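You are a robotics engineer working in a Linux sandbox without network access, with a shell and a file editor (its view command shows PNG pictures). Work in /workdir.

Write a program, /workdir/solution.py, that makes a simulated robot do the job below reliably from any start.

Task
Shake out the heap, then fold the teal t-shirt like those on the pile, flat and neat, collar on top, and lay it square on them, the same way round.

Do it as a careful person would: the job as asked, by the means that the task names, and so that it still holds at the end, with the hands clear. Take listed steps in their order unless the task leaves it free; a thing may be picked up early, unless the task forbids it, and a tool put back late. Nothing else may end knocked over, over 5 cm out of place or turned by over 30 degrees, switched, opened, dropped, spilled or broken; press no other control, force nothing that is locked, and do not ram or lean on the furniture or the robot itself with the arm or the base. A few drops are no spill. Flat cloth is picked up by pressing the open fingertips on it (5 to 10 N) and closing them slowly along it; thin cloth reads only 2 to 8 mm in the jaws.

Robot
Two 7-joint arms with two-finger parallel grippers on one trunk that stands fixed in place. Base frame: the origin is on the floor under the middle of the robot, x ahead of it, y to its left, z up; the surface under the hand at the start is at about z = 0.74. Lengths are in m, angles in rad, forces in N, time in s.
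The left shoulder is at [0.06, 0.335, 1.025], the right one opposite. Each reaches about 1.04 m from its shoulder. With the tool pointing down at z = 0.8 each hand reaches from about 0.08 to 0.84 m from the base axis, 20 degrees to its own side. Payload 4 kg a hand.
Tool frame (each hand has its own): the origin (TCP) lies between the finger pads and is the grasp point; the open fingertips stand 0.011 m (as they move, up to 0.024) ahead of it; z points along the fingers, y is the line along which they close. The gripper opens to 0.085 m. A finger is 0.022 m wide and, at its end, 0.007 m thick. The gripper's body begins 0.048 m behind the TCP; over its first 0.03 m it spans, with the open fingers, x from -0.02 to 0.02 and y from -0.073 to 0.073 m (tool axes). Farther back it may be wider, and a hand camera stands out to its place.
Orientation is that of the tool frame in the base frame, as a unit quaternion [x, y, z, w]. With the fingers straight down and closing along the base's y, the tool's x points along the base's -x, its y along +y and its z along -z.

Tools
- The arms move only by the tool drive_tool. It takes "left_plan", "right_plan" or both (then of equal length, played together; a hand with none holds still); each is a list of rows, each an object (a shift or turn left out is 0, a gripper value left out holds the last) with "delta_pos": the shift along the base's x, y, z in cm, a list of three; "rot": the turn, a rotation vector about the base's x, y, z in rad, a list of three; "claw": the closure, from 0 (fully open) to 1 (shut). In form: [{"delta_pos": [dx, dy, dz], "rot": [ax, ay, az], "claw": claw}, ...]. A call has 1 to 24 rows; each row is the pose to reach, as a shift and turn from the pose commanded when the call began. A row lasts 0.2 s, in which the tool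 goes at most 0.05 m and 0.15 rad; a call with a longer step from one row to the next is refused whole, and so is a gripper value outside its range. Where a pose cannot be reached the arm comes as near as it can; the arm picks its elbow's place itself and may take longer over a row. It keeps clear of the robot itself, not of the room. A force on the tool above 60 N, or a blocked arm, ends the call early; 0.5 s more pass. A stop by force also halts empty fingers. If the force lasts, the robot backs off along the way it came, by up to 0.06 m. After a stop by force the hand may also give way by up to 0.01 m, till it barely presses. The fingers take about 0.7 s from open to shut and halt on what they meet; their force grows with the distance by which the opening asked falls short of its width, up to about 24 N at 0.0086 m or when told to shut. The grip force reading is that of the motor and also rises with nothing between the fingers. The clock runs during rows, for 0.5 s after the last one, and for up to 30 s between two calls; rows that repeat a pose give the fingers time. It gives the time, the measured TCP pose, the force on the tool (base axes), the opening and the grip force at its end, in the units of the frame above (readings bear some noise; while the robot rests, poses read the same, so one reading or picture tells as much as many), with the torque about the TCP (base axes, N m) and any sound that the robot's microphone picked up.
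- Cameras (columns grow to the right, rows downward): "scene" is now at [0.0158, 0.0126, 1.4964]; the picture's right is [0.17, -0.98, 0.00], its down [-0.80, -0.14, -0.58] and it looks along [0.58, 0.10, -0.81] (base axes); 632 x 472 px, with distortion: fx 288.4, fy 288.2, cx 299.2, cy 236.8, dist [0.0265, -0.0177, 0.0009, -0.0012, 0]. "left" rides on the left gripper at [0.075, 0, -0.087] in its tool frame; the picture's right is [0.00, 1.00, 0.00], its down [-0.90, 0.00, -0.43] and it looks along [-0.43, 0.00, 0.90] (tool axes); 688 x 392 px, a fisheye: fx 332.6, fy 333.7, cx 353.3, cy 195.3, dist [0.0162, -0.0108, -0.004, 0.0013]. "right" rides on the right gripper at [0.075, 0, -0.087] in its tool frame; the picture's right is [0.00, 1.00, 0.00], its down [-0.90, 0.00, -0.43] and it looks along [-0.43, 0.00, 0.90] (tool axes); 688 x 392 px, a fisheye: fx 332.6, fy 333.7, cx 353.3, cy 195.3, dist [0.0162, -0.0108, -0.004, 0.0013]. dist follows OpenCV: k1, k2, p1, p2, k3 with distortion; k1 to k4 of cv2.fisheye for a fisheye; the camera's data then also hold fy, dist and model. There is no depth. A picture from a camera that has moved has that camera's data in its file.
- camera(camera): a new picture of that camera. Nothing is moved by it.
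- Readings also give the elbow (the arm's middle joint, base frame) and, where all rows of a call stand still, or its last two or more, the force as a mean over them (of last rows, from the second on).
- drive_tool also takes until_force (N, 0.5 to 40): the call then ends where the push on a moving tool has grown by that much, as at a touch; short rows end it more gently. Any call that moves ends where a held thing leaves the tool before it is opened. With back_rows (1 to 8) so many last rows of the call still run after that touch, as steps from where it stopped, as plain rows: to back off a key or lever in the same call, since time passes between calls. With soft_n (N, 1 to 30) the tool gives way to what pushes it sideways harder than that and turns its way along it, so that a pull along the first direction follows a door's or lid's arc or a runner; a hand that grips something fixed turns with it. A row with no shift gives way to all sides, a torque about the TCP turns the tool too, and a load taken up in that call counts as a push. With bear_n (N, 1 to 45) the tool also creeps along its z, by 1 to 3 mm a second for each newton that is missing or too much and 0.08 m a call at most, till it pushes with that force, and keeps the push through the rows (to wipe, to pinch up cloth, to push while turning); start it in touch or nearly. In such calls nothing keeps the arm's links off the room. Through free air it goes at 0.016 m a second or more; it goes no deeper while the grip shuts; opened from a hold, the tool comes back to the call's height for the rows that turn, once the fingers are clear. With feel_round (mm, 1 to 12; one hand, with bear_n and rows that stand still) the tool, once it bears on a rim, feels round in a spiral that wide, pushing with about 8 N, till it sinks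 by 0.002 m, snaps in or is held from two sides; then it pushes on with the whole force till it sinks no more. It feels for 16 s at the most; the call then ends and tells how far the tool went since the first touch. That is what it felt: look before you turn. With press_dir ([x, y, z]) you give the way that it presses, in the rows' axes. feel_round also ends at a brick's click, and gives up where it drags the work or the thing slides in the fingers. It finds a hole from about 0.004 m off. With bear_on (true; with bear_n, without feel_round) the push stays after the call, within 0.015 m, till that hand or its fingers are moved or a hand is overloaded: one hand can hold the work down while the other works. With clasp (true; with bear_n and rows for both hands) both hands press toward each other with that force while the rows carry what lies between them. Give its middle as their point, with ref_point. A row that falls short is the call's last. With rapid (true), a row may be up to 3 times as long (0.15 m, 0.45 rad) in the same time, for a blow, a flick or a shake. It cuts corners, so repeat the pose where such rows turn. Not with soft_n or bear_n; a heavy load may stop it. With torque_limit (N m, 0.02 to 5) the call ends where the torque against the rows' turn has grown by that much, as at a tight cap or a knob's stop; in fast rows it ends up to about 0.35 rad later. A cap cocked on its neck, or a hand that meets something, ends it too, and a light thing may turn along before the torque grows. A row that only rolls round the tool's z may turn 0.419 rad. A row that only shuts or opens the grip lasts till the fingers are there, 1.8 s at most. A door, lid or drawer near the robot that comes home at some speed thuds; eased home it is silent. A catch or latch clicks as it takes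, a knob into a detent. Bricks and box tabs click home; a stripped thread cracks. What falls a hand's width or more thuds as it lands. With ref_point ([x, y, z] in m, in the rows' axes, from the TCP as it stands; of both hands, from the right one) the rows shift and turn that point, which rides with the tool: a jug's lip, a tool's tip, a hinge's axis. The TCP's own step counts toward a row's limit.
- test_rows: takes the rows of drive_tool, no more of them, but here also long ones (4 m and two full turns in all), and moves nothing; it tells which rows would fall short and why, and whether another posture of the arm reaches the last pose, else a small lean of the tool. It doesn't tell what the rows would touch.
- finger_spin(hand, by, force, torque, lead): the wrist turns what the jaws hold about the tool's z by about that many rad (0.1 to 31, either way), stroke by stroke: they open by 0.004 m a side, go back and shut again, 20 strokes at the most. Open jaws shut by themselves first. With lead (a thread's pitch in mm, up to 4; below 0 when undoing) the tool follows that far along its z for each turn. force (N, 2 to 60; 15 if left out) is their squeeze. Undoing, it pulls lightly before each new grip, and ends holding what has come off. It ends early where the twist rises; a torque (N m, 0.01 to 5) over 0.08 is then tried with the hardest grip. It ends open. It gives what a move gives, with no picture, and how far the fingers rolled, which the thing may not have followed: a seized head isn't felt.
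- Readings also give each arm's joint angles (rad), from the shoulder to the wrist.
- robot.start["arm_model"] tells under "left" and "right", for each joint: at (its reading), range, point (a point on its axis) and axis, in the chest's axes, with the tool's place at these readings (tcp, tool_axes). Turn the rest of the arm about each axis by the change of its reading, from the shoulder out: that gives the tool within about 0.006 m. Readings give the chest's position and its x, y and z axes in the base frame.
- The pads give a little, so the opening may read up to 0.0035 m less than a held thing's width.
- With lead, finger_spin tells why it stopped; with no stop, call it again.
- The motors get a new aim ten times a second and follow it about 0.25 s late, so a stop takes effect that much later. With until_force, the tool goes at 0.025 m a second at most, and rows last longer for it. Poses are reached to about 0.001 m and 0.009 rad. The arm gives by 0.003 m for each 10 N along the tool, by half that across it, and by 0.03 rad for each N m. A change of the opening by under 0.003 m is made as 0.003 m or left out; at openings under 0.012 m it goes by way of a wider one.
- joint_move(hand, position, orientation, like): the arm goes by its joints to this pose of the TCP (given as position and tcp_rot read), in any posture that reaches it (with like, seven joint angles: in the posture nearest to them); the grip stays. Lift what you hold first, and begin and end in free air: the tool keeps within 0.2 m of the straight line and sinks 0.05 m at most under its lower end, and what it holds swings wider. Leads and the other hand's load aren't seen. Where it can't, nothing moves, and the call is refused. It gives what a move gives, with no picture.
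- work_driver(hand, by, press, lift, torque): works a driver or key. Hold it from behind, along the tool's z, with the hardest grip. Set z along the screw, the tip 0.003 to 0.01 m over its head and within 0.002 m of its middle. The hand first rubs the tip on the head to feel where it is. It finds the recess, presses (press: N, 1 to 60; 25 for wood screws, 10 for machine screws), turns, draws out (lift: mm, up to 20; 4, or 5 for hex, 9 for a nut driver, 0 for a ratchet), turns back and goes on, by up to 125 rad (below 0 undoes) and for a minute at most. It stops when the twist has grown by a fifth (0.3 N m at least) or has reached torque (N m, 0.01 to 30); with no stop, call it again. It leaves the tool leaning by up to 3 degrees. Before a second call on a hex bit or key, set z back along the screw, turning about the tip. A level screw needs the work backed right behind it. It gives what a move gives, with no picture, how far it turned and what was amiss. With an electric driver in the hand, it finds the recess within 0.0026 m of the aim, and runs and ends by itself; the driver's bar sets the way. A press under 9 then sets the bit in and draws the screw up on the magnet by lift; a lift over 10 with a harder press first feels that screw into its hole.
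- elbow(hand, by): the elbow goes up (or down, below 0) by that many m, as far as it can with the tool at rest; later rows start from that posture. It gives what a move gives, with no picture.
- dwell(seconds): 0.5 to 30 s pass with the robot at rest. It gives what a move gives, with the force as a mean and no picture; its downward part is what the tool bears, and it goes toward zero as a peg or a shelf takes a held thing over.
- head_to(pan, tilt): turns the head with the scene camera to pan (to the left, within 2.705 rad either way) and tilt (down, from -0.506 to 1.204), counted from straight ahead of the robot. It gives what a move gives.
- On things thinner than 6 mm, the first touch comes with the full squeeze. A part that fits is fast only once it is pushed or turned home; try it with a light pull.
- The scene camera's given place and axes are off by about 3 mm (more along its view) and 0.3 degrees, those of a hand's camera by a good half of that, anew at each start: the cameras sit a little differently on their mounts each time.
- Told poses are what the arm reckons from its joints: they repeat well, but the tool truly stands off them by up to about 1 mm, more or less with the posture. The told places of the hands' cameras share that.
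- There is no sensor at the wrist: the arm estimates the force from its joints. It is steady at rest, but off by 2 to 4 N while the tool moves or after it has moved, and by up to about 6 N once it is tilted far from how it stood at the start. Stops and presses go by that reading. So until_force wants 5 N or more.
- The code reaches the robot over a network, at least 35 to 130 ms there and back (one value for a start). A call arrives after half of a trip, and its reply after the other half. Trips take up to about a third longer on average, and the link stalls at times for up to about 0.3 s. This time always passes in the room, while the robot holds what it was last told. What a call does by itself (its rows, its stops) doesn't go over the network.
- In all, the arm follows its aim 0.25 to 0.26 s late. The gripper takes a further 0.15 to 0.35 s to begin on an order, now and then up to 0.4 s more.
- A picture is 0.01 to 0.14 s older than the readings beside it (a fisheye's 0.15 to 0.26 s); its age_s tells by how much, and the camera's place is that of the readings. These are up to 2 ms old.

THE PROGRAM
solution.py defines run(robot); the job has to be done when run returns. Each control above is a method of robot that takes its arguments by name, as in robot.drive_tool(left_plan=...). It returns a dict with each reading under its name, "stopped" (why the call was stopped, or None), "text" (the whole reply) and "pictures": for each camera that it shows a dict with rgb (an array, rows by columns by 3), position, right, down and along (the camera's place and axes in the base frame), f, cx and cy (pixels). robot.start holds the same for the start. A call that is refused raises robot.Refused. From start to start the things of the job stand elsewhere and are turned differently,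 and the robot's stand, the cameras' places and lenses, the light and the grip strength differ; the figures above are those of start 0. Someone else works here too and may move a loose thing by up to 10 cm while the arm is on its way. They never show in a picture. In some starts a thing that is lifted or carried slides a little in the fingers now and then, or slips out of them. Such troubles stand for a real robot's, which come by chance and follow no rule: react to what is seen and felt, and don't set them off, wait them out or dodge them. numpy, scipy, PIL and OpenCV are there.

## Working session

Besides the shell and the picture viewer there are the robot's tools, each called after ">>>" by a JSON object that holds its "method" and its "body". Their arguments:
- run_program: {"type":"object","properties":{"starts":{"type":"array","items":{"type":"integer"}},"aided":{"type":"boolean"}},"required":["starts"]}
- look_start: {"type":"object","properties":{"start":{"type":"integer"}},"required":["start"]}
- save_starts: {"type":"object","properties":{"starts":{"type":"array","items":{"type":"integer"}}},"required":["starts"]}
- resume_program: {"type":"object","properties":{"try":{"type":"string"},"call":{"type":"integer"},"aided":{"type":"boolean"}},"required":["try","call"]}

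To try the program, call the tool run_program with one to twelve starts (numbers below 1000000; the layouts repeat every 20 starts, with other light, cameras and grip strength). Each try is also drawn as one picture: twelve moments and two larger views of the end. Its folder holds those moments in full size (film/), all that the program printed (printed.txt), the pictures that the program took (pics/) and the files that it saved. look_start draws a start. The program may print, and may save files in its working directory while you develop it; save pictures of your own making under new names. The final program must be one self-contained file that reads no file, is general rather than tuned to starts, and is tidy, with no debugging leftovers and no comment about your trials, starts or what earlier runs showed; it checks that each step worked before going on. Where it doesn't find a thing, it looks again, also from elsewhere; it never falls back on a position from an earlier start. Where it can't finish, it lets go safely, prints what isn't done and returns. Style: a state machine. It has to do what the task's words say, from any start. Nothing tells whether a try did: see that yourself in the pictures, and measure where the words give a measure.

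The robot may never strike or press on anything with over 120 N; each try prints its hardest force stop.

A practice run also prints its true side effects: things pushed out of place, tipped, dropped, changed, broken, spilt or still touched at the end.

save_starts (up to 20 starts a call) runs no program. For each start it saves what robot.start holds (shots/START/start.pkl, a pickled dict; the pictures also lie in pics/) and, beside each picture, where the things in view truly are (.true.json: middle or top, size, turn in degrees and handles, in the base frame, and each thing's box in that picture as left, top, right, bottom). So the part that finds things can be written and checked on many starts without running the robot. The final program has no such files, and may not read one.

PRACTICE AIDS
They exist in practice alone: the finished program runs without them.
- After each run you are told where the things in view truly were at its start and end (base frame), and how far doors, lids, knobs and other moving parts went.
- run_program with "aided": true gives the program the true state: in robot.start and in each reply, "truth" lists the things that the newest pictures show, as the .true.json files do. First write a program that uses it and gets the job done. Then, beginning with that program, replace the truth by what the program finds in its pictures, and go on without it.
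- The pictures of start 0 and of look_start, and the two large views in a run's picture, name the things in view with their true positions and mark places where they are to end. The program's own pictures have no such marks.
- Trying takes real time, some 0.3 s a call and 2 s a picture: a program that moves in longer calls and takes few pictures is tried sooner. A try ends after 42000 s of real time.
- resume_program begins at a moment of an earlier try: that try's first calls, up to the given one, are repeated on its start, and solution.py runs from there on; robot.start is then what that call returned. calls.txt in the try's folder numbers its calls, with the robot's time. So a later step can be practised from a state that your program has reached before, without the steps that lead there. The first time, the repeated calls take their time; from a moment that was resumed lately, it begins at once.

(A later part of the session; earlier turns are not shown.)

View /workdir/pics/a.png

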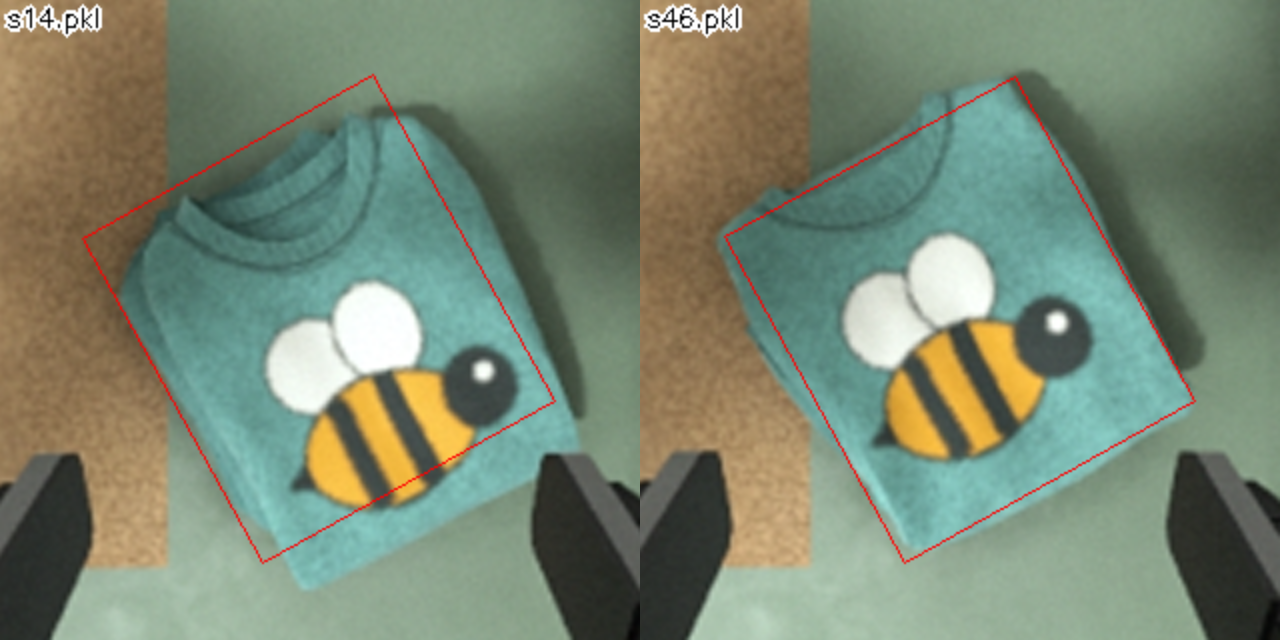

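```bash
cd /workdir; awk '/->  STACK/{c++} c==1' runs/030_start619/log.txt | awk '/->  PAT/{exit} {print}' | cut -c1-330; echo ------; awk '/->  STACK/{c++} c==2' runs/030_start619/log.txt | awk '/->  PAT/{exit} {print}' | cut -c1-330; cat runs/030_start619/printed.txt
```

```text
->  STACK
== after examine {'pile': Pile(frame=Frame(origin=array([ 0.683, -0.23 ]), angle=np.float64(-2.6404199692420542), match=np.float64(0.9274596182085169)), width=0.16519335396452434, length=0.187572425299427, top=np.float64(0.7832053903895925)), 'place': Frame(origin=array([0.3, 0. ]), angle=np.float64(0.3490658503988659), match=0.
#62 aim_cameras/drive t=175.3 L p[0.57  0.13  1.029] F[ 1.  0. -1.] o0.0852 g0 ey0.23 j7 -0.4 R p[ 0.57  -0.131  1.029] F[ 0. -0. -1.] o0.0852 g0 ey-0.26 j7 -0.6 real 1695
#63 aim_cameras/drive t=177.6 L p[ 0.511 -0.014  1.051] F[ 0.  0. -1.] o0.0852 g0 ey0.18 j7 -0.8 R p[ 0.55  -0.274  1.01 ] F[ 2.  1. -1.] o0.0852 g0 ey-0.31 j7 -0.2 real 1696
#64 hover/drive t=183.0 L p[0.455 0.139 0.822] F[ 3. -0.  2.] o0.0384 g0 ey0.26 j7 -0.9 R p[0.499 0.017 0.824] F[-0.  1. -0.] o0.0384 g0 ey-0.05 j7 -1.8 real 1701
#65 raise_elbows/elbow t=184.1 L p[0.455 0.139 0.822] F[ 3. -0.  2.] o0.0384 g0 ey0.26 j7 -0.9 R p[0.499 0.017 0.824] F[-0.  1. -1.] o0.0384 g0 ey-0.06 j7 -1.9 real 1702
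#66 press/drive t=185.2 L p[0.455 0.141 0.781] F[ 3. -1.  2.] o0.0384 g0 ey0.26 j7 -0.7 R p[0.498 0.016 0.784] F[ 0.  1. -0.] o0.0384 g0 ey-0.05 j7 -1.9 real 1711
    truth own [[0.316, 0.027, 0.744], [0.329, -0.005, 0.745], [0.423, 0.001, 0.765], [0.399, -0.005, 0.751]] neck [0.309, 0.01, 0.742] top 0.783 open 0.27 centre [0.402, 0.039, 0.753] corners [[0.295, 0.088, 0.744], [0.336, -0.057, 0.748], [0.505, -0.006, 0.752], [0.453, 0.146, 0.75]]
#67 press/drive t=186.3 L p[0.456 0.138 0.778] F[2. 0. 2.] o0.0384 g0 ey0.26 j7 -0.7 R p[0.498 0.014 0.775] F[-0.  1.  0.] o0.0384 g0 ey-0.05 j7 -1.9 real 1731
    truth own [[0.316, 0.027, 0.744], [0.33, -0.004, 0.745], [0.423, 0.001, 0.763], [0.399, -0.005, 0.751]] neck [0.309, 0.01, 0.742] top 0.782 open 0.27 centre [0.403, 0.038, 0.753] corners [[0.295, 0.088, 0.744], [0.336, -0.057, 0.748], [0.508, -0.006, 0.75], [0.452, 0.145, 0.751]]
#68 press/drive t=187.5 L p[0.456 0.136 0.775] F[3. 1. 3.] o0.0384 g0 ey0.26 j7 -0.7 R p[0.498 0.013 0.769] F[1. 2. 4.] o0.0384 g1 ey-0.05 j7 -1.9 real 1754
    truth own [[0.316, 0.028, 0.744], [0.331, -0.003, 0.745], [0.424, 0.0, 0.762], [0.399, -0.005, 0.751]] neck [0.309, 0.01, 0.742] top 0.781 open 0.27 centre [0.403, 0.038, 0.752] corners [[0.295, 0.088, 0.745], [0.336, -0.057, 0.748], [0.507, -0.007, 0.75], [0.451, 0.144, 0.752]]
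#69 press/drive t=188.7 L p[0.457 0.134 0.773] F[2. 1. 2.] o0.0384 g0 ey0.26 j7 -0.7 R p[0.498 0.013 0.769] F[-0.  2.  6.] o0.0388 g1 ey-0.05 j7 -1.9 real 1778
    truth own [[0.316, 0.028, 0.744], [0.331, -0.003, 0.745], [0.424, 0.0, 0.762], [0.399, -0.005, 0.751]] neck [0.31, 0.01, 0.742] top 0.781 open 0.27 centre [0.403, 0.038, 0.752] corners [[0.295, 0.088, 0.744], [0.336, -0.057, 0.749], [0.507, -0.006, 0.75], [0.451, 0.144, 0.751]]
#70 press/drive t=189.9 L p[0.457 0.133 0.77 ] F[2. 1. 4.] o0.0384 g1 ey0.26 j7 -0.7 R p[0.498 0.013 0.769] F[0. 2. 7.] o0.0388 g2 ey-0.05 j7 -1.9 real 1802
    truth own [[0.316, 0.029, 0.744], [0.331, -0.003, 0.745], [0.424, 0.0, 0.762], [0.399, -0.005, 0.751]] neck [0.31, 0.01, 0.742] top 0.782 open 0.27 centre [0.403, 0.038, 0.752] corners [[0.295, 0.088, 0.745], [0.336, -0.057, 0.749], [0.507, -0.006, 0.75], [0.452, 0.143, 0.75]]
#71 pinch/drive t=192.3 L p[0.439 0.133 0.771] F[6. 1. 7.] o0.0077 g16 ey0.26 j7 -0.6 R p[0.484 0.01  0.772] F[3. 1. 8.] o0.0071 g15 ey-0.05 j7 -1.9 real 1866
    truth own [[0.316, 0.029, 0.744], [0.332, -0.003, 0.746], [0.425, 0.001, 0.761], [0.399, -0.005, 0.751]] neck [0.31, 0.01, 0.742] top 0.781 open 0.25 centre [0.402, 0.038, 0.752] corners [[0.295, 0.088, 0.744], [0.336, -0.057, 0.749], [0.494, -0.012, 0.743], [0.435, 0.145, 0.75]]
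#72 pinch/drive t=193.3 L p[0.438 0.133 0.776] F[ 4. -1.  1.] o0.0071 g16 ey0.26 j7 -0.6 R p[0.48  0.009 0.775] F[2. 1. 0.] o0.0068 g14 ey-0.05 j7 -1.9 real 1889
    truth own [[0.315, 0.029, 0.744], [0.332, -0.003, 0.744], [0.423, 0.0, 0.764], [0.397, -0.005, 0.751]] neck [0.309, 0.01, 0.742] top 0.782 open 0.25 centre [0.401, 0.038, 0.753] corners [[0.295, 0.088, 0.743], [0.336, -0.058, 0.748], [0.489, -0.013, 0.746], [0.433, 0.144, 0.756]]
#73 stack/drive t=195.6 L p[0.372 0.112 1.027] F[ 3. -0. -1.] o0.0068 g15 ey0.34 j7 -1.8 R p[ 0.414 -0.012  1.03 ] F[ 0.  1. -1.] o0.0068 g14 ey-0.15 j7 -2.0 real 1939
    truth own [[0.379, 0.072, 0.84], [0.402, 0.001, 0.849], [0.395, -0.01, 0.929], [0.42, 0.002, 0.902]] neck [0.416, 0.044, 0.826] top 1.022 open 0.09 centre [0.395, 0.036, 0.929] corners [[0.337, 0.097, 0.853], [0.384, -0.048, 0.863], [0.433, -0.029, 0.971], [0.385, 0.117, 0.944]]
#74 stack/drive t=199.6 L p[ 0.661 -0.158  1.027] F[ 2. -2.  0.] o0.0068 g15 ey0.13 j7 -2.5 R p[ 0.724 -0.272  1.03 ] F[-1.  0. -0.] o0.0068 g14 ey-0.24 j7 -1.1 real 2011
    truth own [[0.671, -0.193, 0.838], [0.704, -0.268, 0.849], [0.703, -0.276, 0.926], [0.726, -0.259, 0.899]] neck [0.712, -0.219, 0.825] top 1.022 open 0.09 centre [0.695, -0.229, 0.929] corners [[0.625, -0.18, 0.854], [0.695, -0.318, 0.865], [0.745, -0.287, 0.971], [0.673, -0.151, 0.944]]
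    truth own [[0.671, -0.192, 0.838], [0.703, -0.269, 0.849], [0.703, -0.276, 0.926], [0.726, -0.258, 0.899]] neck [0.713, -0.219, 0.825] top 1.022 open 0.1 centre [0.695, -0.229, 0.929] corners [[0.625, -0.18, 0.854], [0.693, -0.318, 0.865], [0.745, -0.287, 0.971], [0.673, -0.151, 0.944]]
#75 stack/drive t=201.5 L p[ 0.66  -0.158  0.962] F[ 2. -0.  1.] o0.0068 g15 ey0.12 j7 -2.4 R p[ 0.724 -0.271  0.963] F[ 0.  0. -1.] o0.0068 g14 ey-0.23 j7 -1.1 real 2045
    truth own [[0.669, -0.193, 0.776], [0.705, -0.263, 0.783], [0.702, -0.274, 0.86], [0.726, -0.256, 0.833]] neck [0.712, -0.215, 0.759] top 0.955 open 0.09 centre [0.695, -0.227, 0.863] corners [[0.624, -0.178, 0.789], [0.696, -0.313, 0.796], [0.745, -0.285, 0.904], [0.663, -0.146, 0.798]]
#76 stack/drive t=204.4 L p[ 0.499 -0.248  0.836] F[ 3. -2. -0.] o0.0068 g14 ey0.01 j7 -2.4 R p[ 0.561 -0.363  0.84 ] F[ 1.  0. -1.] o0.0068 g14 ey-0.31 j7 -0.8 real 2107
    truth own [[0.642, -0.207, 0.783], [0.674, -0.285, 0.786], [0.62, -0.317, 0.789], [0.65, -0.299, 0.808]] neck [0.689, -0.231, 0.778] top 0.833 open 0.26 centre [0.6, -0.281, 0.799] corners [[0.504, -0.232, 0.819], [0.575, -0.382, 0.825], [0.722, -0.295, 0.783], [0.647, -0.164, 0.791]]
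#77 release/drive t=206.9 L p[ 0.481 -0.258  0.885] F[ 2. -0. -0.] o0.0296 g0 ey0.02 j7 -2.4 R p[ 0.544 -0.372  0.889] F[ 1. -0. -1.] o0.0296 g0 ey-0.31 j7 -0.8 real 2153
    truth own [[0.626, -0.233, 0.783], [0.655, -0.314, 0.786], [0.595, -0.344, 0.789], [0.629, -0.327, 0.803]] neck [0.673, -0.261, 0.782] top 0.816 open 0.29 centre [0.578, -0.308, 0.794] corners [[0.47, -0.272, 0.804], [0.529, -0.415, 0.783], [0.703, -0.328, 0.785], [0.634, -0.193, 0.795]]
------
->  STACK
== after examine {'pile': Pile(frame=Frame(origin=array([ 0.682, -0.231]), angle=np.float64(-2.6316659489385317), match=np.float64(0.9465875370919882)), width=0.16658917773646745, length=0.18596296844205007, top=np.float64(0.7814379661411381)), 'place': Frame(origin=array([0.3, 0. ]), angle=np.float64(0.3490658503988659), match=
#282 aim_cameras/drive t=703.7 L p[0.57  0.131 1.03 ] F[ 1. -1. -1.] o0.0848 g0 ey0.27 j7 -0.6 R p[ 0.57  -0.131  1.03 ] F[-0. -1. -1.] o0.0848 g0 ey-0.23 j7 -0.4 real 4895
#283 aim_cameras/drive t=706.0 L p[ 0.51  -0.017  1.05 ] F[ 1.  0. -1.] o0.0848 g0 ey0.21 j7 -1.0 R p[ 0.55  -0.276  1.01 ] F[-0.  1. -0.] o0.0848 g0 ey-0.29 j7 -0.1 real 4896
#284 hover/drive t=710.6 L p[0.467 0.117 0.822] F[2. 0. 0.] o0.0384 g0 ey0.33 j7 -1.2 R p[ 0.513 -0.004  0.825] F[ 0.  1. -0.] o0.0381 g0 ey-0.03 j7 -1.7 real 4900
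#285 raise_elbows/elbow t=712.4 L p[0.467 0.117 0.822] F[ 2. -0.  0.] o0.0384 g0 ey0.33 j7 -1.2 R p[ 0.514 -0.005  0.824] F[ 0.  1. -0.] o0.0381 g0 ey-0.10 j7 -1.9 real 4901
#286 press/drive t=713.9 L p[0.468 0.117 0.781] F[ 2. -1.  1.] o0.0384 g0 ey0.35 j7 -1.0 R p[ 0.513 -0.005  0.784] F[ 2.  0. -1.] o0.0381 g0 ey-0.09 j7 -2.0 real 4907
    truth own [[0.332, -0.007, 0.746], [0.341, -0.042, 0.747], [0.381, -0.025, 0.754], [0.384, 0.053, 0.753]] neck [0.318, -0.014, 0.742] top 0.779 open 0.27 centre [0.413, 0.016, 0.753] corners [[0.296, 0.057, 0.748], [0.358, -0.085, 0.748], [0.521, -0.028, 0.753], [0.468, 0.122, 0.747]]
#287 press/drive t=715.1 L p[0.468 0.115 0.777] F[ 3. -1.  2.] o0.0384 g0 ey0.35 j7 -1.0 R p[ 0.513 -0.008  0.775] F[1. 1. 1.] o0.0384 g1 ey-0.09 j7 -2.0 real 4914
    truth own [[0.332, -0.007, 0.746], [0.342, -0.042, 0.747], [0.382, -0.025, 0.754], [0.384, 0.053, 0.754]] neck [0.318, -0.014, 0.742] top 0.778 open 0.27 centre [0.413, 0.015, 0.752] corners [[0.297, 0.057, 0.749], [0.358, -0.085, 0.748], [0.521, -0.028, 0.751], [0.467, 0.121, 0.747]]
#288 press/drive t=716.3 L p[0.469 0.113 0.773] F[3. 2. 2.] o0.0384 g0 ey0.35 j7 -1.0 R p[ 0.513 -0.008  0.771] F[0. 2. 2.] o0.0384 g0 ey-0.08 j7 -2.0 real 4924
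    truth own [[0.333, -0.007, 0.746], [0.342, -0.042, 0.747], [0.382, -0.025, 0.754], [0.385, 0.053, 0.755]] neck [0.318, -0.014, 0.742] top 0.777 open 0.27 centre [0.413, 0.015, 0.752] corners [[0.297, 0.057, 0.749], [0.358, -0.085, 0.748], [0.521, -0.028, 0.752], [0.468, 0.121, 0.747]]
#289 press/drive t=717.4 L p[0.469 0.111 0.77 ] F[2. 0. 3.] o0.0384 g0 ey0.36 j7 -1.0 R p[ 0.513 -0.008  0.769] F[0. 3. 5.] o0.0384 g1 ey-0.08 j7 -2.0 real 4934
    truth own [[0.333, -0.007, 0.746], [0.343, -0.042, 0.747], [0.382, -0.025, 0.754], [0.385, 0.053, 0.755]] neck [0.318, -0.014, 0.742] top 0.777 open 0.27 centre [0.414, 0.015, 0.752] corners [[0.297, 0.057, 0.749], [0.358, -0.085, 0.748], [0.52, -0.028, 0.751], [0.467, 0.121, 0.747]]
#290 press/drive t=718.6 L p[0.469 0.11  0.769] F[3. 1. 5.] o0.0384 g0 ey0.35 j7 -1.0 R p[ 0.513 -0.008  0.769] F[0. 3. 6.] o0.0384 g1 ey-0.09 j7 -2.0 real 4943
    truth own [[0.333, -0.007, 0.746], [0.343, -0.042, 0.747], [0.382, -0.025, 0.754], [0.386, 0.052, 0.755]] neck [0.318, -0.013, 0.742] top 0.777 open 0.27 centre [0.414, 0.015, 0.751] corners [[0.297, 0.058, 0.749], [0.358, -0.085, 0.748], [0.521, -0.028, 0.751], [0.468, 0.12, 0.747]]
#291 pinch/drive t=725.2 L p[0.452 0.11  0.77 ] F[ 4. -1.  9.] o0.0071 g10 ey0.37 j7 -0.8 R p[ 0.498 -0.012  0.773] F[2. 1. 7.] o0.0068 g16 ey-0.09 j7 -2.0 real 5012
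    truth own [[0.334, -0.008, 0.746], [0.345, -0.043, 0.747], [0.382, -0.025, 0.755], [0.386, 0.052, 0.755]] neck [0.318, -0.013, 0.742] top 0.777 open 0.25 centre [0.413, 0.015, 0.752] corners [[0.297, 0.058, 0.748], [0.358, -0.086, 0.748], [0.512, -0.035, 0.747], [0.45, 0.12, 0.747]]
#292 pinch/drive t=726.0 L p[0.451 0.11  0.774] F[ 2. -2. -0.] o0.0065 g8 ey0.36 j7 -0.9 R p[ 0.495 -0.012  0.777] F[1. 1. 0.] o0.0068 g16 ey-0.09 j7 -2.0 real 5021
    truth own [[0.334, -0.008, 0.744], [0.344, -0.043, 0.746], [0.381, -0.025, 0.754], [0.385, 0.052, 0.755]] neck [0.318, -0.013, 0.742] top 0.778 open 0.25 centre [0.412, 0.014, 0.752] corners [[0.297, 0.058, 0.748], [0.358, -0.086, 0.747], [0.509, -0.035, 0.75], [0.447, 0.119, 0.751]]
#293 stack/drive t=728.1 L p[0.384 0.087 1.028] F[ 2. -1. -2.] o0.0060 g8 ey0.33 j7 -1.9 R p[ 0.43  -0.036  1.03 ] F[-0.  1. -2.] o0.0068 g15 ey-0.18 j7 -2.0 real 5043
    truth own [[0.38, 0.036, 0.846], [0.414, -0.04, 0.847], [0.419, -0.016, 0.876], [0.38, 0.05, 0.892]] neck [0.43, 0.027, 0.821] top 1.022 open 0.1 centre [0.407, 0.015, 0.928] corners [[0.329, 0.072, 0.867], [0.387, -0.068, 0.86], [0.452, -0.052, 0.96], [0.382, 0.097, 1.006]]
#294 stack/drive t=731.9 L p[ 0.66  -0.157  1.028] F[ 3. -2.  0.] o0.0060 g8 ey0.16 j7 -2.6 R p[ 0.723 -0.272  1.032] F[ 0.  2. -2.] o0.0068 g16 ey-0.26 j7 -1.2 real 5082
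    truth own [[0.655, -0.204, 0.843], [0.71, -0.28, 0.849], [0.708, -0.254, 0.877], [0.655, -0.191, 0.889]] neck [0.708, -0.217, 0.821] top 1.024 open 0.1 centre [0.691, -0.225, 0.927] corners [[0.606, -0.184, 0.867], [0.689, -0.313, 0.861], [0.747, -0.285, 0.962], [0.657, -0.147, 1.006]]
    truth own [[0.657, -0.203, 0.843], [0.71, -0.282, 0.85], [0.708, -0.255, 0.877], [0.656, -0.191, 0.889]] neck [0.709, -0.216, 0.822] top 1.024 open 0.1 centre [0.692, -0.225, 0.927] corners [[0.607, -0.185, 0.866], [0.688, -0.314, 0.862], [0.747, -0.285, 0.962], [0.657, -0.147, 1.006]]
#295 stack/drive t=733.8 L p[ 0.661 -0.158  0.963] F[ 2. -1. -0.] o0.0060 g8 ey0.15 j7 -2.5 R p[ 0.725 -0.271  0.964] F[-1.  1.  0.] o0.0068 g16 ey-0.25 j7 -1.2 real 5101
    truth own [[0.656, -0.198, 0.782], [0.712, -0.277, 0.782], [0.709, -0.253, 0.809], [0.656, -0.189, 0.824]] neck [0.71, -0.211, 0.755] top 0.956 open 0.1 centre [0.692, -0.224, 0.861] corners [[0.607, -0.18, 0.801], [0.694, -0.309, 0.791], [0.749, -0.284, 0.893], [0.66, -0.146, 0.795]]
#296 stack/drive t=736.1 L p[ 0.499 -0.247  0.837] F[ 4. -1. -2.] o0.0048 g23 ey0.03 j7 -2.7 R p[ 0.561 -0.363  0.841] F[1. 1. 0.] o0.0065 g15 ey-0.33 j7 -1.0 real 5127
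    truth own [[0.63, -0.21, 0.79], [0.674, -0.301, 0.795], [0.654, -0.287, 0.795], [0.596, -0.22, 0.796]] neck [0.688, -0.224, 0.774] top 0.833 open 0.28 centre [0.597, -0.276, 0.798] corners [[0.495, -0.244, 0.797], [0.575, -0.383, 0.809], [0.722, -0.3, 0.786], [0.644, -0.151, 0.783]]
#297 release/drive t=737.5 L p[ 0.481 -0.257  0.887] F[ 4. -0. -0.] o0.0296 g0 ey0.04 j7 -2.7 R p[ 0.544 -0.373  0.891] F[ 0.  0. -2.] o0.0304 g0 ey-0.33 j7 -1.0 real 5139
    truth own [[0.631, -0.21, 0.79], [0.676, -0.3, 0.795], [0.655, -0.287, 0.793], [0.597, -0.22, 0.797]] neck [0.688, -0.224, 0.772] top 0.824 open 0.3 centre [0.597, -0.276, 0.796] corners [[0.49, -0.252, 0.797], [0.567, -0.392, 0.792], [0.723, -0.299, 0.784], [0.644, -0.151, 0.78]]
```

```bash
cd /workdir; for d in runs/030_*; do echo $d; grep "^STATE" $d/log.txt | tail -2 | cut -c1-120;  grep -c TROUBLE $d/log.txt; grep "^overhang" $d/log.txt; done; python -c "
import json; print(json.load(open('dev/piles.json')))"
```

```text
runs/030_start600
STATE before [{'top_z': 0.816, 'centre': [0.616, -0.286, 0.794], 'neck': [0.717, -0.284, 0.781], 'corners': [[0.537, -0.
STATE after [{'top_z': 0.812, 'centre': [0.615, -0.286, 0.793], 'neck': [0.716, -0.284, 0.781], 'corners': [[0.535, -0.2
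0
overhang 0.013530288491155784
runs/030_start604
STATE before [{'top_z': 0.818, 'centre': [0.723, -0.307, 0.795], 'neck': [0.818, -0.3, 0.783], 'corners': [[0.635, -0.24
STATE after [{'top_z': 0.813, 'centre': [0.722, -0.307, 0.793], 'neck': [0.818, -0.3, 0.783], 'corners': [[0.629, -0.239
0
overhang 0.008645496108804801
runs/030_start605
STATE before [{'top_z': 0.818, 'centre': [0.596, -0.249, 0.796], 'neck': [0.696, -0.245, 0.782], 'corners': [[0.504, -0.
STATE after [{'top_z': 0.813, 'centre': [0.595, -0.249, 0.794], 'neck': [0.697, -0.248, 0.782], 'corners': [[0.502, -0.1
2
overhang 0.013573336969059102
runs/030_start607
STATE before [{'top_z': 0.815, 'centre': [0.733, -0.327, 0.795], 'neck': [0.832, -0.308, 0.782], 'corners': [[0.639, -0.
STATE after [{'top_z': 0.811, 'centre': [0.731, -0.327, 0.793], 'neck': [0.83, -0.308, 0.782], 'corners': [[0.627, -0.27
0
overhang 0.008966181830403569
runs/030_start609
STATE before [{'top_z': 0.821, 'centre': [0.671, -0.242, 0.795], 'neck': [0.764, -0.269, 0.782], 'corners': [[0.572, -0.
STATE after [{'top_z': 0.817, 'centre': [0.67, -0.242, 0.793], 'neck': [0.764, -0.27, 0.782], 'corners': [[0.568, -0.289
0
overhang 0.010772261738444422
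runs/030_start611
STATE before [{'top_z': 0.815, 'centre': [0.661, -0.223, 0.794], 'neck': [0.763, -0.242, 0.786], 'corners': [[0.563, -0.
STATE after [{'top_z': 0.811, 'centre': [0.66, -0.222, 0.793], 'neck': [0.763, -0.241, 0.785], 'corners': [[0.56, -0.275
0
overhang 0.01202147911219606
runs/030_start612
STATE before [{'top_z': 0.822, 'centre': [0.604, -0.263, 0.794], 'neck': [0.698, -0.319, 0.779], 'corners': [[0.49, -0.2
STATE after [{'top_z': 0.817, 'centre': [0.604, -0.263, 0.792], 'neck': [0.698, -0.319, 0.779], 'corners': [[0.485, -0.2
0
overhang 0.020629332037995968
runs/030_start614
STATE before [{'top_z': 0.816, 'centre': [0.676, -0.291, 0.794], 'neck': [0.766, -0.328, 0.79], 'corners': [[0.57, -0.34
STATE after [{'top_z': 0.811, 'centre': [0.676, -0.291, 0.792], 'neck': [0.766, -0.327, 0.789], 'corners': [[0.568, -0.3
1
overhang 0.0166528821511044
runs/030_start616
STATE before [{'top_z': 0.818, 'centre': [0.635, -0.285, 0.796], 'neck': [0.722, -0.236, 0.782], 'corners': [[0.528, -0.
STATE after [{'top_z': 0.812, 'centre': [0.635, -0.286, 0.793], 'neck': [0.724, -0.236, 0.782], 'corners': [[0.522, -0.2
0
overhang 0.009525601940142514
runs/030_start617
STATE before [{'top_z': 0.822, 'centre': [0.693, -0.325, 0.796], 'neck': [0.794, -0.343, 0.782], 'corners': [[0.595, -0.
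STATE after [{'top_z': 0.822, 'centre': [0.691, -0.325, 0.793], 'neck': [0.794, -0.344, 0.783], 'corners': [[0.592, -0.3
0
overhang 0.017160853884313765
runs/030_start618
STATE before [{'top_z': 0.819, 'centre': [0.622, -0.271, 0.796], 'neck': [0.711, -0.325, 0.78], 'corners': [[0.509, -0.2
STATE after [{'top_z': 0.814, 'centre': [0.62, -0.271, 0.793], 'neck': [0.71, -0.326, 0.781], 'corners': [[0.505, -0.295
0
overhang 0.010043417253665421
runs/030_start619
STATE before [{'top_z': 0.824, 'centre': [0.597, -0.276, 0.796], 'neck': [0.688, -0.224, 0.772], 'corners': [[0.49, -0.2
STATE after [{'top_z': 0.814, 'centre': [0.597, -0.277, 0.793], 'neck': [0.688, -0.223, 0.771], 'corners': [[0.487, -0.2
0
overhang 0.011560325834423804
{'0': [0.616, -0.29, -0.08726646259971647], '1': [0.739, -0.301, 0.10471975511965978], '2': [0.736, -0.221, 0.12217304763960307], '3': [0.709, -0.304, 0.2617993877991494], '5': [0.608, -0.243, 0.13962634015954636], '6': [0.668, -0.225, 0.4886921905584123], '9': [0.68, -0.242, -0.29670597283903605], '10': [0.608, -0.286, 0.3839724354387525], '11': [0.671, -0.222, -0.2617993877991494], '12': [0.605, -0.268, -0.4886921905584123], '13': [0.699, -0.262, 0.03490658503988659], '14': [0.687, -0.296, -0.3490658503988659], '15': [0.675, -0.258, 0.3665191429188092], '16': [0.642, -0.279, 0.5410520681182421], '17': [0.694, -0.325, -0.13962634015954636], '18': [0.625, -0.271, -0.5235987755982988], '19': [0.598, -0.277, 0.5235987755982988], '4': [0.728, -0.306, 0.05235987755982989], '7': [0.736, -0.321, 0.24434609527920614], '8': [0.735, -0.283, 0.03490658503988659]}
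```

```bash
cd /workdir; sed -i 's/pics=\[load_pic(sorted(glob.glob(f.\/workdir\/runs\/{r}\/pics\/\*_{c}.png.))\[-1\]) for c in (.right.,.left.)\]/R=sorted(glob.glob(f"\/workdir\/runs\/{r}\/pics\/*_right.png"))[-1]; Lf=[f for f in sorted(glob.glob(f"\/workdir\/runs\/{r}\/pics\/*_left.png")) if f>R][0]; pics=[load_pic(R),load_pic(Lf)]/' dev/judge.py; grep -n "pics=" dev/judge.py; python dev/judge.py $(cd runs; ls -d 030_*)
```

```text
8:    R=sorted(glob.glob(f"/workdir/runs/{r}/pics/*_right.png"))[-1]; Lf=[f for f in sorted(glob.glob(f"/workdir/runs/{r}/pics/*_left.png")) if f>R][0]; pics=[load_pic(R),load_pic(Lf)]
030_start600 size 18.3 x 20.4 edges [ 0.8  0.6 -0.3 -0.2] out 0.9 fill 0.91 turn 4
030_start604 size 17.2 x 19.8 edges [-0.2 -0.1  0.1 -0.6] out 0.8 fill 0.92 turn -2
030_start605 size 17.0 x 20.3 edges [-0.4 -0.8  0.9 -0.1] out 0.9 fill 0.91 turn -2
030_start607 size 18.0 x 19.8 edges [-0.1 -0.5  0.1  0.5] out 0.7 fill 0.92 turn -1
030_start609 size 17.2 x 19.8 edges [-0.3 -0.7  0.2 -0.1] out 0.8 fill 0.92 turn -1
030_start611 size 17.0 x 20.4 edges [ 0.1 -0.4  0.4 -0.6] out 1.0 fill 0.91 turn 3
030_start612 size 19.5 x 20.9 edges [ 0.8  1.7  0.2 -0.2] out 0.7 fill 0.88 turn -1
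030_start614 size 18.4 x 20.0 edges [-0.5  0.8  0.6 -0.4] out 0.8 fill 0.88 turn 5
030_start616 size 16.7 x 19.8 edges [-0.4 -0.6  0.3 -0.7] out 0.5 fill 0.94 turn -3
030_start617 size 19.3 x 20.4 edges [ 0.9  0.1 -0.3  1.2] out 1.1 fill 0.87 turn -6
030_start618 size 17.6 x 20.5 edges [ 0.6  0.4  0.  -0.8] out 0.8 fill 0.90 turn -2
030_start619 size 18.1 x 20.3 edges [ 0.7  0.3 -0.3 -0.1] out 0.6 fill 0.91 turn -4
```

View /workdir/pics/a.png

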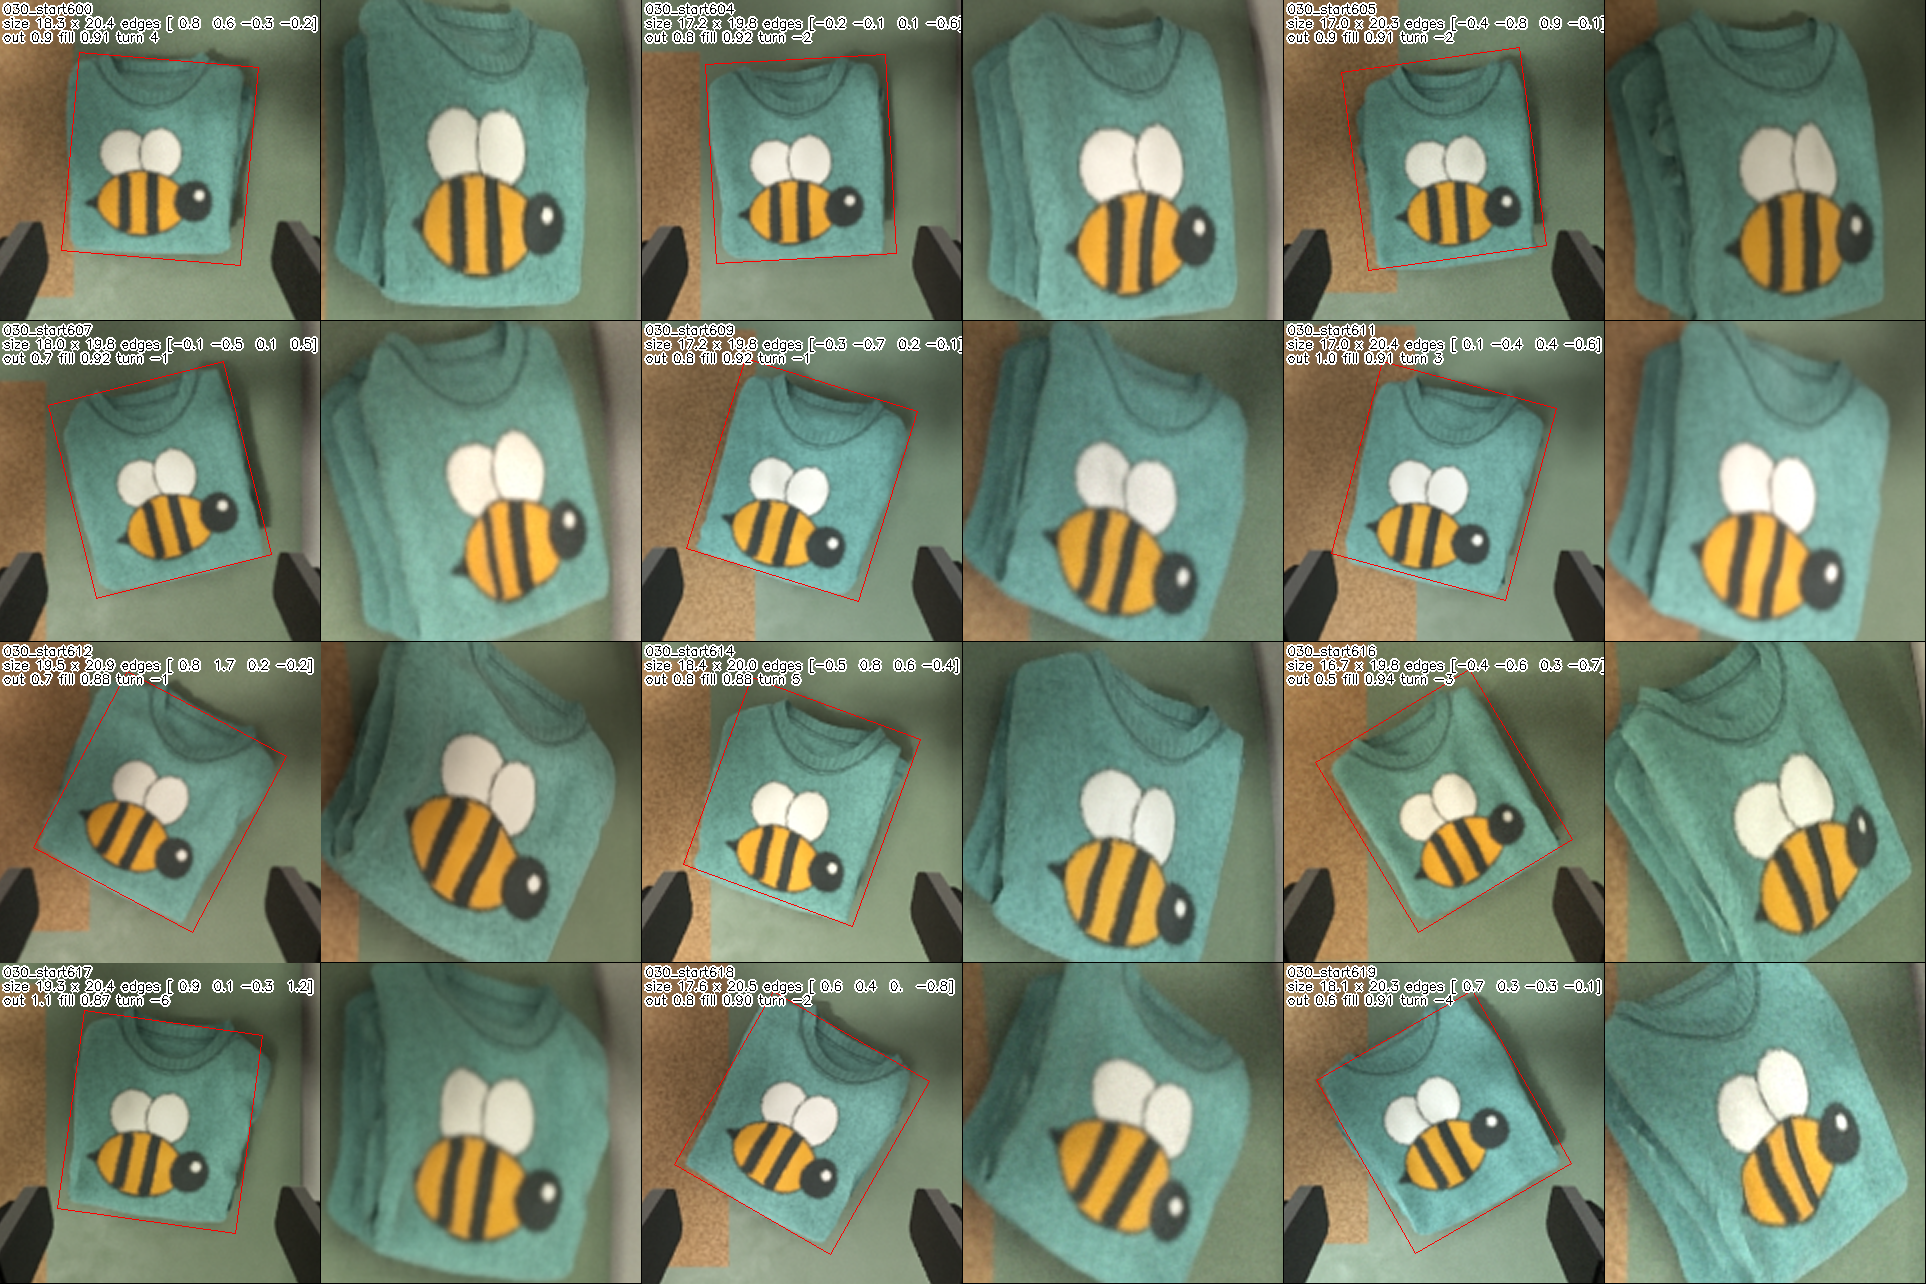

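```bash
cd /workdir; awk '/->  FOLD_SIDE/{c++} c==1||c==2' runs/030_start605/log.txt | grep -v "truth" | awk '/SHAKE_OUT/{exit} {print}' | cut -c1-210; echo ------; awk '/->  SHAKE_OUT/{c++} c==1' runs/030_start614/log.txt | grep -v truth | cut -c1-210
```

```text
->  FOLD_SIDE
== after examine {'pile': Pile(frame=Frame(origin=array([ 0.701, -0.23 ]), angle=np.float64(-3.0045937499312), match=np.float64(0.9414519906323185)), width=0.16694888054930543, length=0.18792200271999776, top=n
#37 hover/drive t=113.6 L p[0.603 0.28  0.81 ] F[-1.  1.  2.] o0.0325 g0 ey0.28 j7 -0.3 R p[0.314 0.265 0.809] F[ 1.  0. -2.] o0.0328 g0 ey-0.01 j7 -0.9 real 1045
#38 press/drive t=114.7 L p[0.603 0.281 0.771] F[-2. -0.  3.] o0.0325 g0 ey0.28 j7 -0.3 R p[0.314 0.266 0.771] F[ 1. -1. -0.] o0.0328 g0 ey0.00 j7 -0.9 real 1050
#39 press/drive t=115.8 L p[0.602 0.28  0.766] F[-1.  0.  3.] o0.0325 g0 ey0.28 j7 -0.3 R p[0.314 0.266 0.766] F[ 0. -1.  7.] o0.0333 g2 ey0.00 j7 -0.9 real 1060
#40 press/drive t=117.0 L p[0.603 0.28  0.765] F[-2.  0.  7.] o0.0328 g0 ey0.28 j7 -0.2 R p[0.314 0.266 0.766] F[ 0. -1.  7.] o0.0333 g1 ey0.00 j7 -0.9 real 1071
#41 pinch/drive t=119.0 L p[0.608 0.264 0.766] F[-2.  1.  8.] o0.0025 g18 ey0.27 j7 -0.3 R p[0.319 0.251 0.767] F[1. 3. 7.] o0.0000 g15 ey-0.01 j7 -0.9 real 1096
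#42 pinch/drive t=119.7 L p[0.607 0.264 0.771] F[-1.  0.  2.] o0.0025 g17 ey0.27 j7 -0.3 R p[0.318 0.248 0.769] F[0. 2. 1.] o0.0000 g15 ey-0.01 j7 -0.9 real 1108
TROUBLE in fold_side the cloth isn't in the fingers
== after fold_side {'pile': Pile(frame=Frame(origin=array([ 0.701, -0.23 ]), angle=np.float64(-3.0045937499312), match=np.float64(0.9414519906323185)), width=0.16694888054930543, length=0.18792200271999776, top
#43 release/drive t=121.5 L p[0.607 0.264 0.821] F[-1.  1.  0.] o0.0305 g0 ey0.27 j7 -0.3 R p[0.318 0.249 0.819] F[ 1.  1. -2.] o0.0300 g0 ey-0.02 j7 -0.9 real 1126
->  EXAMINE
== after recover {'pile': Pile(frame=Frame(origin=array([ 0.701, -0.23 ]), angle=np.float64(-3.0045937499312), match=np.float64(0.9414519906323185)), width=0.16694888054930543, length=0.18792200271999776, top=n
#44 part/drive t=123.2 L p[0.607 0.264 0.821] F[-2.  1.  1.] o0.0305 g0 ey0.27 j7 -0.3 R p[0.318 0.044 0.819] F[ 0.  1. -0.] o0.0300 g0 ey-0.14 j7 -0.8 real 1127
#45 aim_cameras/drive t=125.8 L p[0.419 0.21  1.131] F[-0.  1.  2.] o0.0853 g0 ey0.37 j7 -0.6 R p[ 0.42 -0.05  1.13] F[-0. -0.  1.] o0.0853 g0 ey-0.29 j7 -1.0 real 1129
->  FOLD_SIDE
== after examine {'pile': Pile(frame=Frame(origin=array([ 0.701, -0.23 ]), angle=np.float64(-3.0045937499312), match=np.float64(0.9414519906323185)), width=0.16694888054930543, length=0.18792200271999776, top=n
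#46 hover/drive t=129.3 L p[0.602 0.276 0.809] F[-2.  1.  1.] o0.0325 g0 ey0.28 j7 -0.3 R p[0.316 0.263 0.81 ] F[-0. -2. -1.] o0.0328 g0 ey-0.01 j7 -0.9 real 1132
#47 press/drive t=130.4 L p[0.603 0.276 0.77 ] F[-1. -1.  2.] o0.0325 g0 ey0.27 j7 -0.3 R p[0.316 0.264 0.771] F[-0. -1.  1.] o0.0328 g0 ey-0.00 j7 -0.9 real 1138
#48 press/drive t=131.6 L p[0.602 0.276 0.766] F[-0. -1.  2.] o0.0328 g0 ey0.27 j7 -0.3 R p[0.316 0.264 0.766] F[-0. -2.  5.] o0.0333 g0 ey0.00 j7 -0.9 real 1152
#49 press/drive t=132.8 L p[0.602 0.276 0.765] F[-2. -2.  7.] o0.0328 g0 ey0.27 j7 -0.3 R p[0.316 0.265 0.766] F[-0. -2.  6.] o0.0333 g1 ey0.00 j7 -0.9 real 1167
#50 pinch/drive t=134.7 L p[0.607 0.262 0.766] F[-2. -1.  7.] o0.0027 g22 ey0.27 j7 -0.3 R p[0.321 0.249 0.767] F[1. 0. 7.] o0.0000 g19 ey-0.01 j7 -0.9 real 1218
#51 pinch/drive t=135.5 L p[0.607 0.26  0.772] F[-3. -2.  3.] o0.0027 g23 ey0.26 j7 -0.3 R p[0.321 0.246 0.77 ] F[ 0. -0.  0.] o0.0000 g19 ey-0.01 j7 -0.9 real 1239
TROUBLE in fold_side the cloth isn't in the fingers
== after fold_side {'pile': Pile(frame=Frame(origin=array([ 0.701, -0.23 ]), angle=np.float64(-3.0045937499312), match=np.float64(0.9414519906323185)), width=0.16694888054930543, length=0.18792200271999776, top
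#52 release/drive t=137.3 L p[0.607 0.261 0.823] F[-0. -1.  2.] o0.0295 g0 ey0.27 j7 -0.3 R p[0.321 0.247 0.82 ] F[ 2.  3. -1.] o0.0300 g0 ey-0.02 j7 -0.9 real 1257
->  EXAMINE
== after recover {'pile': Pile(frame=Frame(origin=array([ 0.701, -0.23 ]), angle=np.float64(-3.0045937499312), match=np.float64(0.9414519906323185)), width=0.16694888054930543, length=0.18792200271999776, top=n
#53 part/drive t=139.6 L p[0.607 0.261 0.822] F[-0. -1.  2.] o0.0295 g0 ey0.27 j7 -0.3 R p[0.321 0.042 0.819] F[-0.  0.  1.] o0.0300 g0 ey-0.14 j7 -0.7 real 1259
#54 aim_cameras/drive t=142.1 L p[0.42  0.209 1.13 ] F[-0. -1.  1.] o0.0853 g0 ey0.36 j7 -0.6 R p[ 0.421 -0.05   1.131] F[0. 1. 2.] o0.0848 g0 ey-0.30 j7 -1.0 real 1260
------
->  SHAKE_OUT
== after examine {'pile': Pile(frame=Frame(origin=array([ 0.775, -0.328]), angle=np.float64(2.7920868418893026), match=np.float64(0.9435061153174141)), width=0.16690315432713373, length=0.18920193938804208, top
#8 aim_cameras/drive t=31.6 L p[0.631 0.15  1.13 ] F[-1.  1. -1.] o0.0851 g0 ey0.27 j7 -0.4 R p[ 0.63  -0.11   1.131] F[ 2. -1. -1.] o0.0851 g0 ey-0.27 j7 -0.6 real 24
#9 hover/drive t=36.9 L p[0.491 0.108 0.811] F[ 1.  1. -0.] o0.0445 g0 ey0.15 j7 -2.2 R p[ 0.587 -0.052  0.811] F[ 1.  0. -0.] o0.0452 g0 ey-0.16 j7 -2.1 real 36
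#10 press/drive t=37.9 L p[0.491 0.108 0.771] F[ 1.  0. -0.] o0.0445 g0 ey0.14 j7 -2.1 R p[ 0.587 -0.053  0.772] F[ 1. -1.  1.] o0.0452 g0 ey-0.15 j7 -2.1 real 49
#11 press/drive t=39.1 L p[0.492 0.108 0.766] F[-1.  0.  6.] o0.0448 g1 ey0.14 j7 -2.1 R p[ 0.587 -0.053  0.764] F[-1. -2.  4.] o0.0452 g1 ey-0.15 j7 -2.1 real 72
#12 pinch/drive t=46.9 L p[0.493 0.11  0.767] F[2. 2. 7.] o0.0056 g4 ey0.15 j7 -2.1 R p[ 0.588 -0.052  0.766] F[ 0. -1.  7.] o0.0036 g26 ey-0.15 j7 -2.1 real 270
#13 pinch/drive t=47.6 L p[0.491 0.11  0.771] F[ 1.  0. -1.] o0.0052 g3 ey0.15 j7 -2.1 R p[ 0.587 -0.053  0.771] F[ 0.  0. -0.] o0.0036 g26 ey-0.15 j7 -2.1 real 287
#14 shake_out/drive t=51.2 L p[0.481 0.184 1.155] F[0. 1. 0.] o0.0052 g3 ey0.26 j7 -1.8 R p[ 0.479 -0.005  1.155] F[ 2. -0. -1.] o0.0036 g26 ey-0.18 j7 -2.2 real 354
#15 stretch/drive t=57.9 L p[0.479 0.328 1.155] F[ 1.  1. -1.] o0.0000 g21 ey0.30 j7 -1.5 R p[ 0.481 -0.148  1.155] F[ 2. -1.  0.] o0.0036 g26 ey-0.26 j7 -1.9 real 459
   !! stopped stopped in row 4 (left hand): the force on the tool changed by as much as was asked; the commanded pose now lies on the row's line, as far along as th
TROUBLE in shake_out the cloth isn't in the fingers
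== after shake_out {'pile': Pile(frame=Frame(origin=array([ 0.775, -0.328]), angle=np.float64(2.7920868418893026), match=np.float64(0.9435061153174141)), width=0.16690315432713373, length=0.18920193938804208, t
#16 release/drive t=60.5 L p[0.479 0.329 1.205] F[ 1.  0. -2.] o0.0301 g0 ey0.30 j7 -1.5 R p[ 0.481 -0.148  1.155] F[ 3. -1.  1.] o0.0036 g25 ey-0.26 j7 -1.9 real 496
#17 park/drive t=63.6 L p[0.5   0.449 1.065] F[1. 0. 1.] o0.0301 g0 ey0.35 j7 0.4 R p[ 0.481 -0.148  1.155] F[ 1. -1.  0.] o0.0036 g25 ey-0.26 j7 -1.9 real 540
#18 trail_alone/drive t=69.1 L p[0.5   0.449 1.065] F[2. 0. 0.] o0.0301 g0 ey0.35 j7 0.4 R p[0.429 0.236 1.231] F[2. 0. 1.] o0.0036 g25 ey-0.10 j7 -1.1 real 629
#19 trail_alone/drive t=69.8 L p[0.5   0.449 1.065] F[2. 1. 0.] o0.0301 g0 ey0.35 j7 0.4 R p[0.419 0.272 1.231] F[ 2. -2.  0.] o0.0036 g25 ey-0.09 j7 -1.1 real 641
#20 trail/drive t=73.7 L p[0.5   0.449 1.065] F[ 1. -0.  0.] o0.0301 g0 ey0.35 j7 0.4 R p[ 0.429 -0.14   0.773] F[ 0.  1. -0.] o0.0036 g25 ey-0.24 j7 -0.6 real 709
#21 release/drive t=75.2 L p[0.5   0.449 1.065] F[ 1. -0.  0.] o0.0301 g0 ey0.35 j7 0.4 R p[ 0.429 -0.159  0.824] F[ 2. -2. -1.] o0.0304 g0 ey-0.27 j7 -0.6 real 733
->  EXAMINE
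== after recover {'pile': Pile(frame=Frame(origin=array([ 0.775, -0.328]), angle=np.float64(2.7920868418893026), match=np.float64(0.9435061153174141)), width=0.16690315432713373, length=0.18920193938804208, top
#22 aim_cameras/drive t=77.6 L p[0.42  0.21  1.131] F[0. 1. 0.] o0.0851 g0 ey0.35 j7 -0.5 R p[ 0.42  -0.051  1.13 ] F[ 3. -1.  1.] o0.0851 g0 ey-0.30 j7 -1.0 real 738
```

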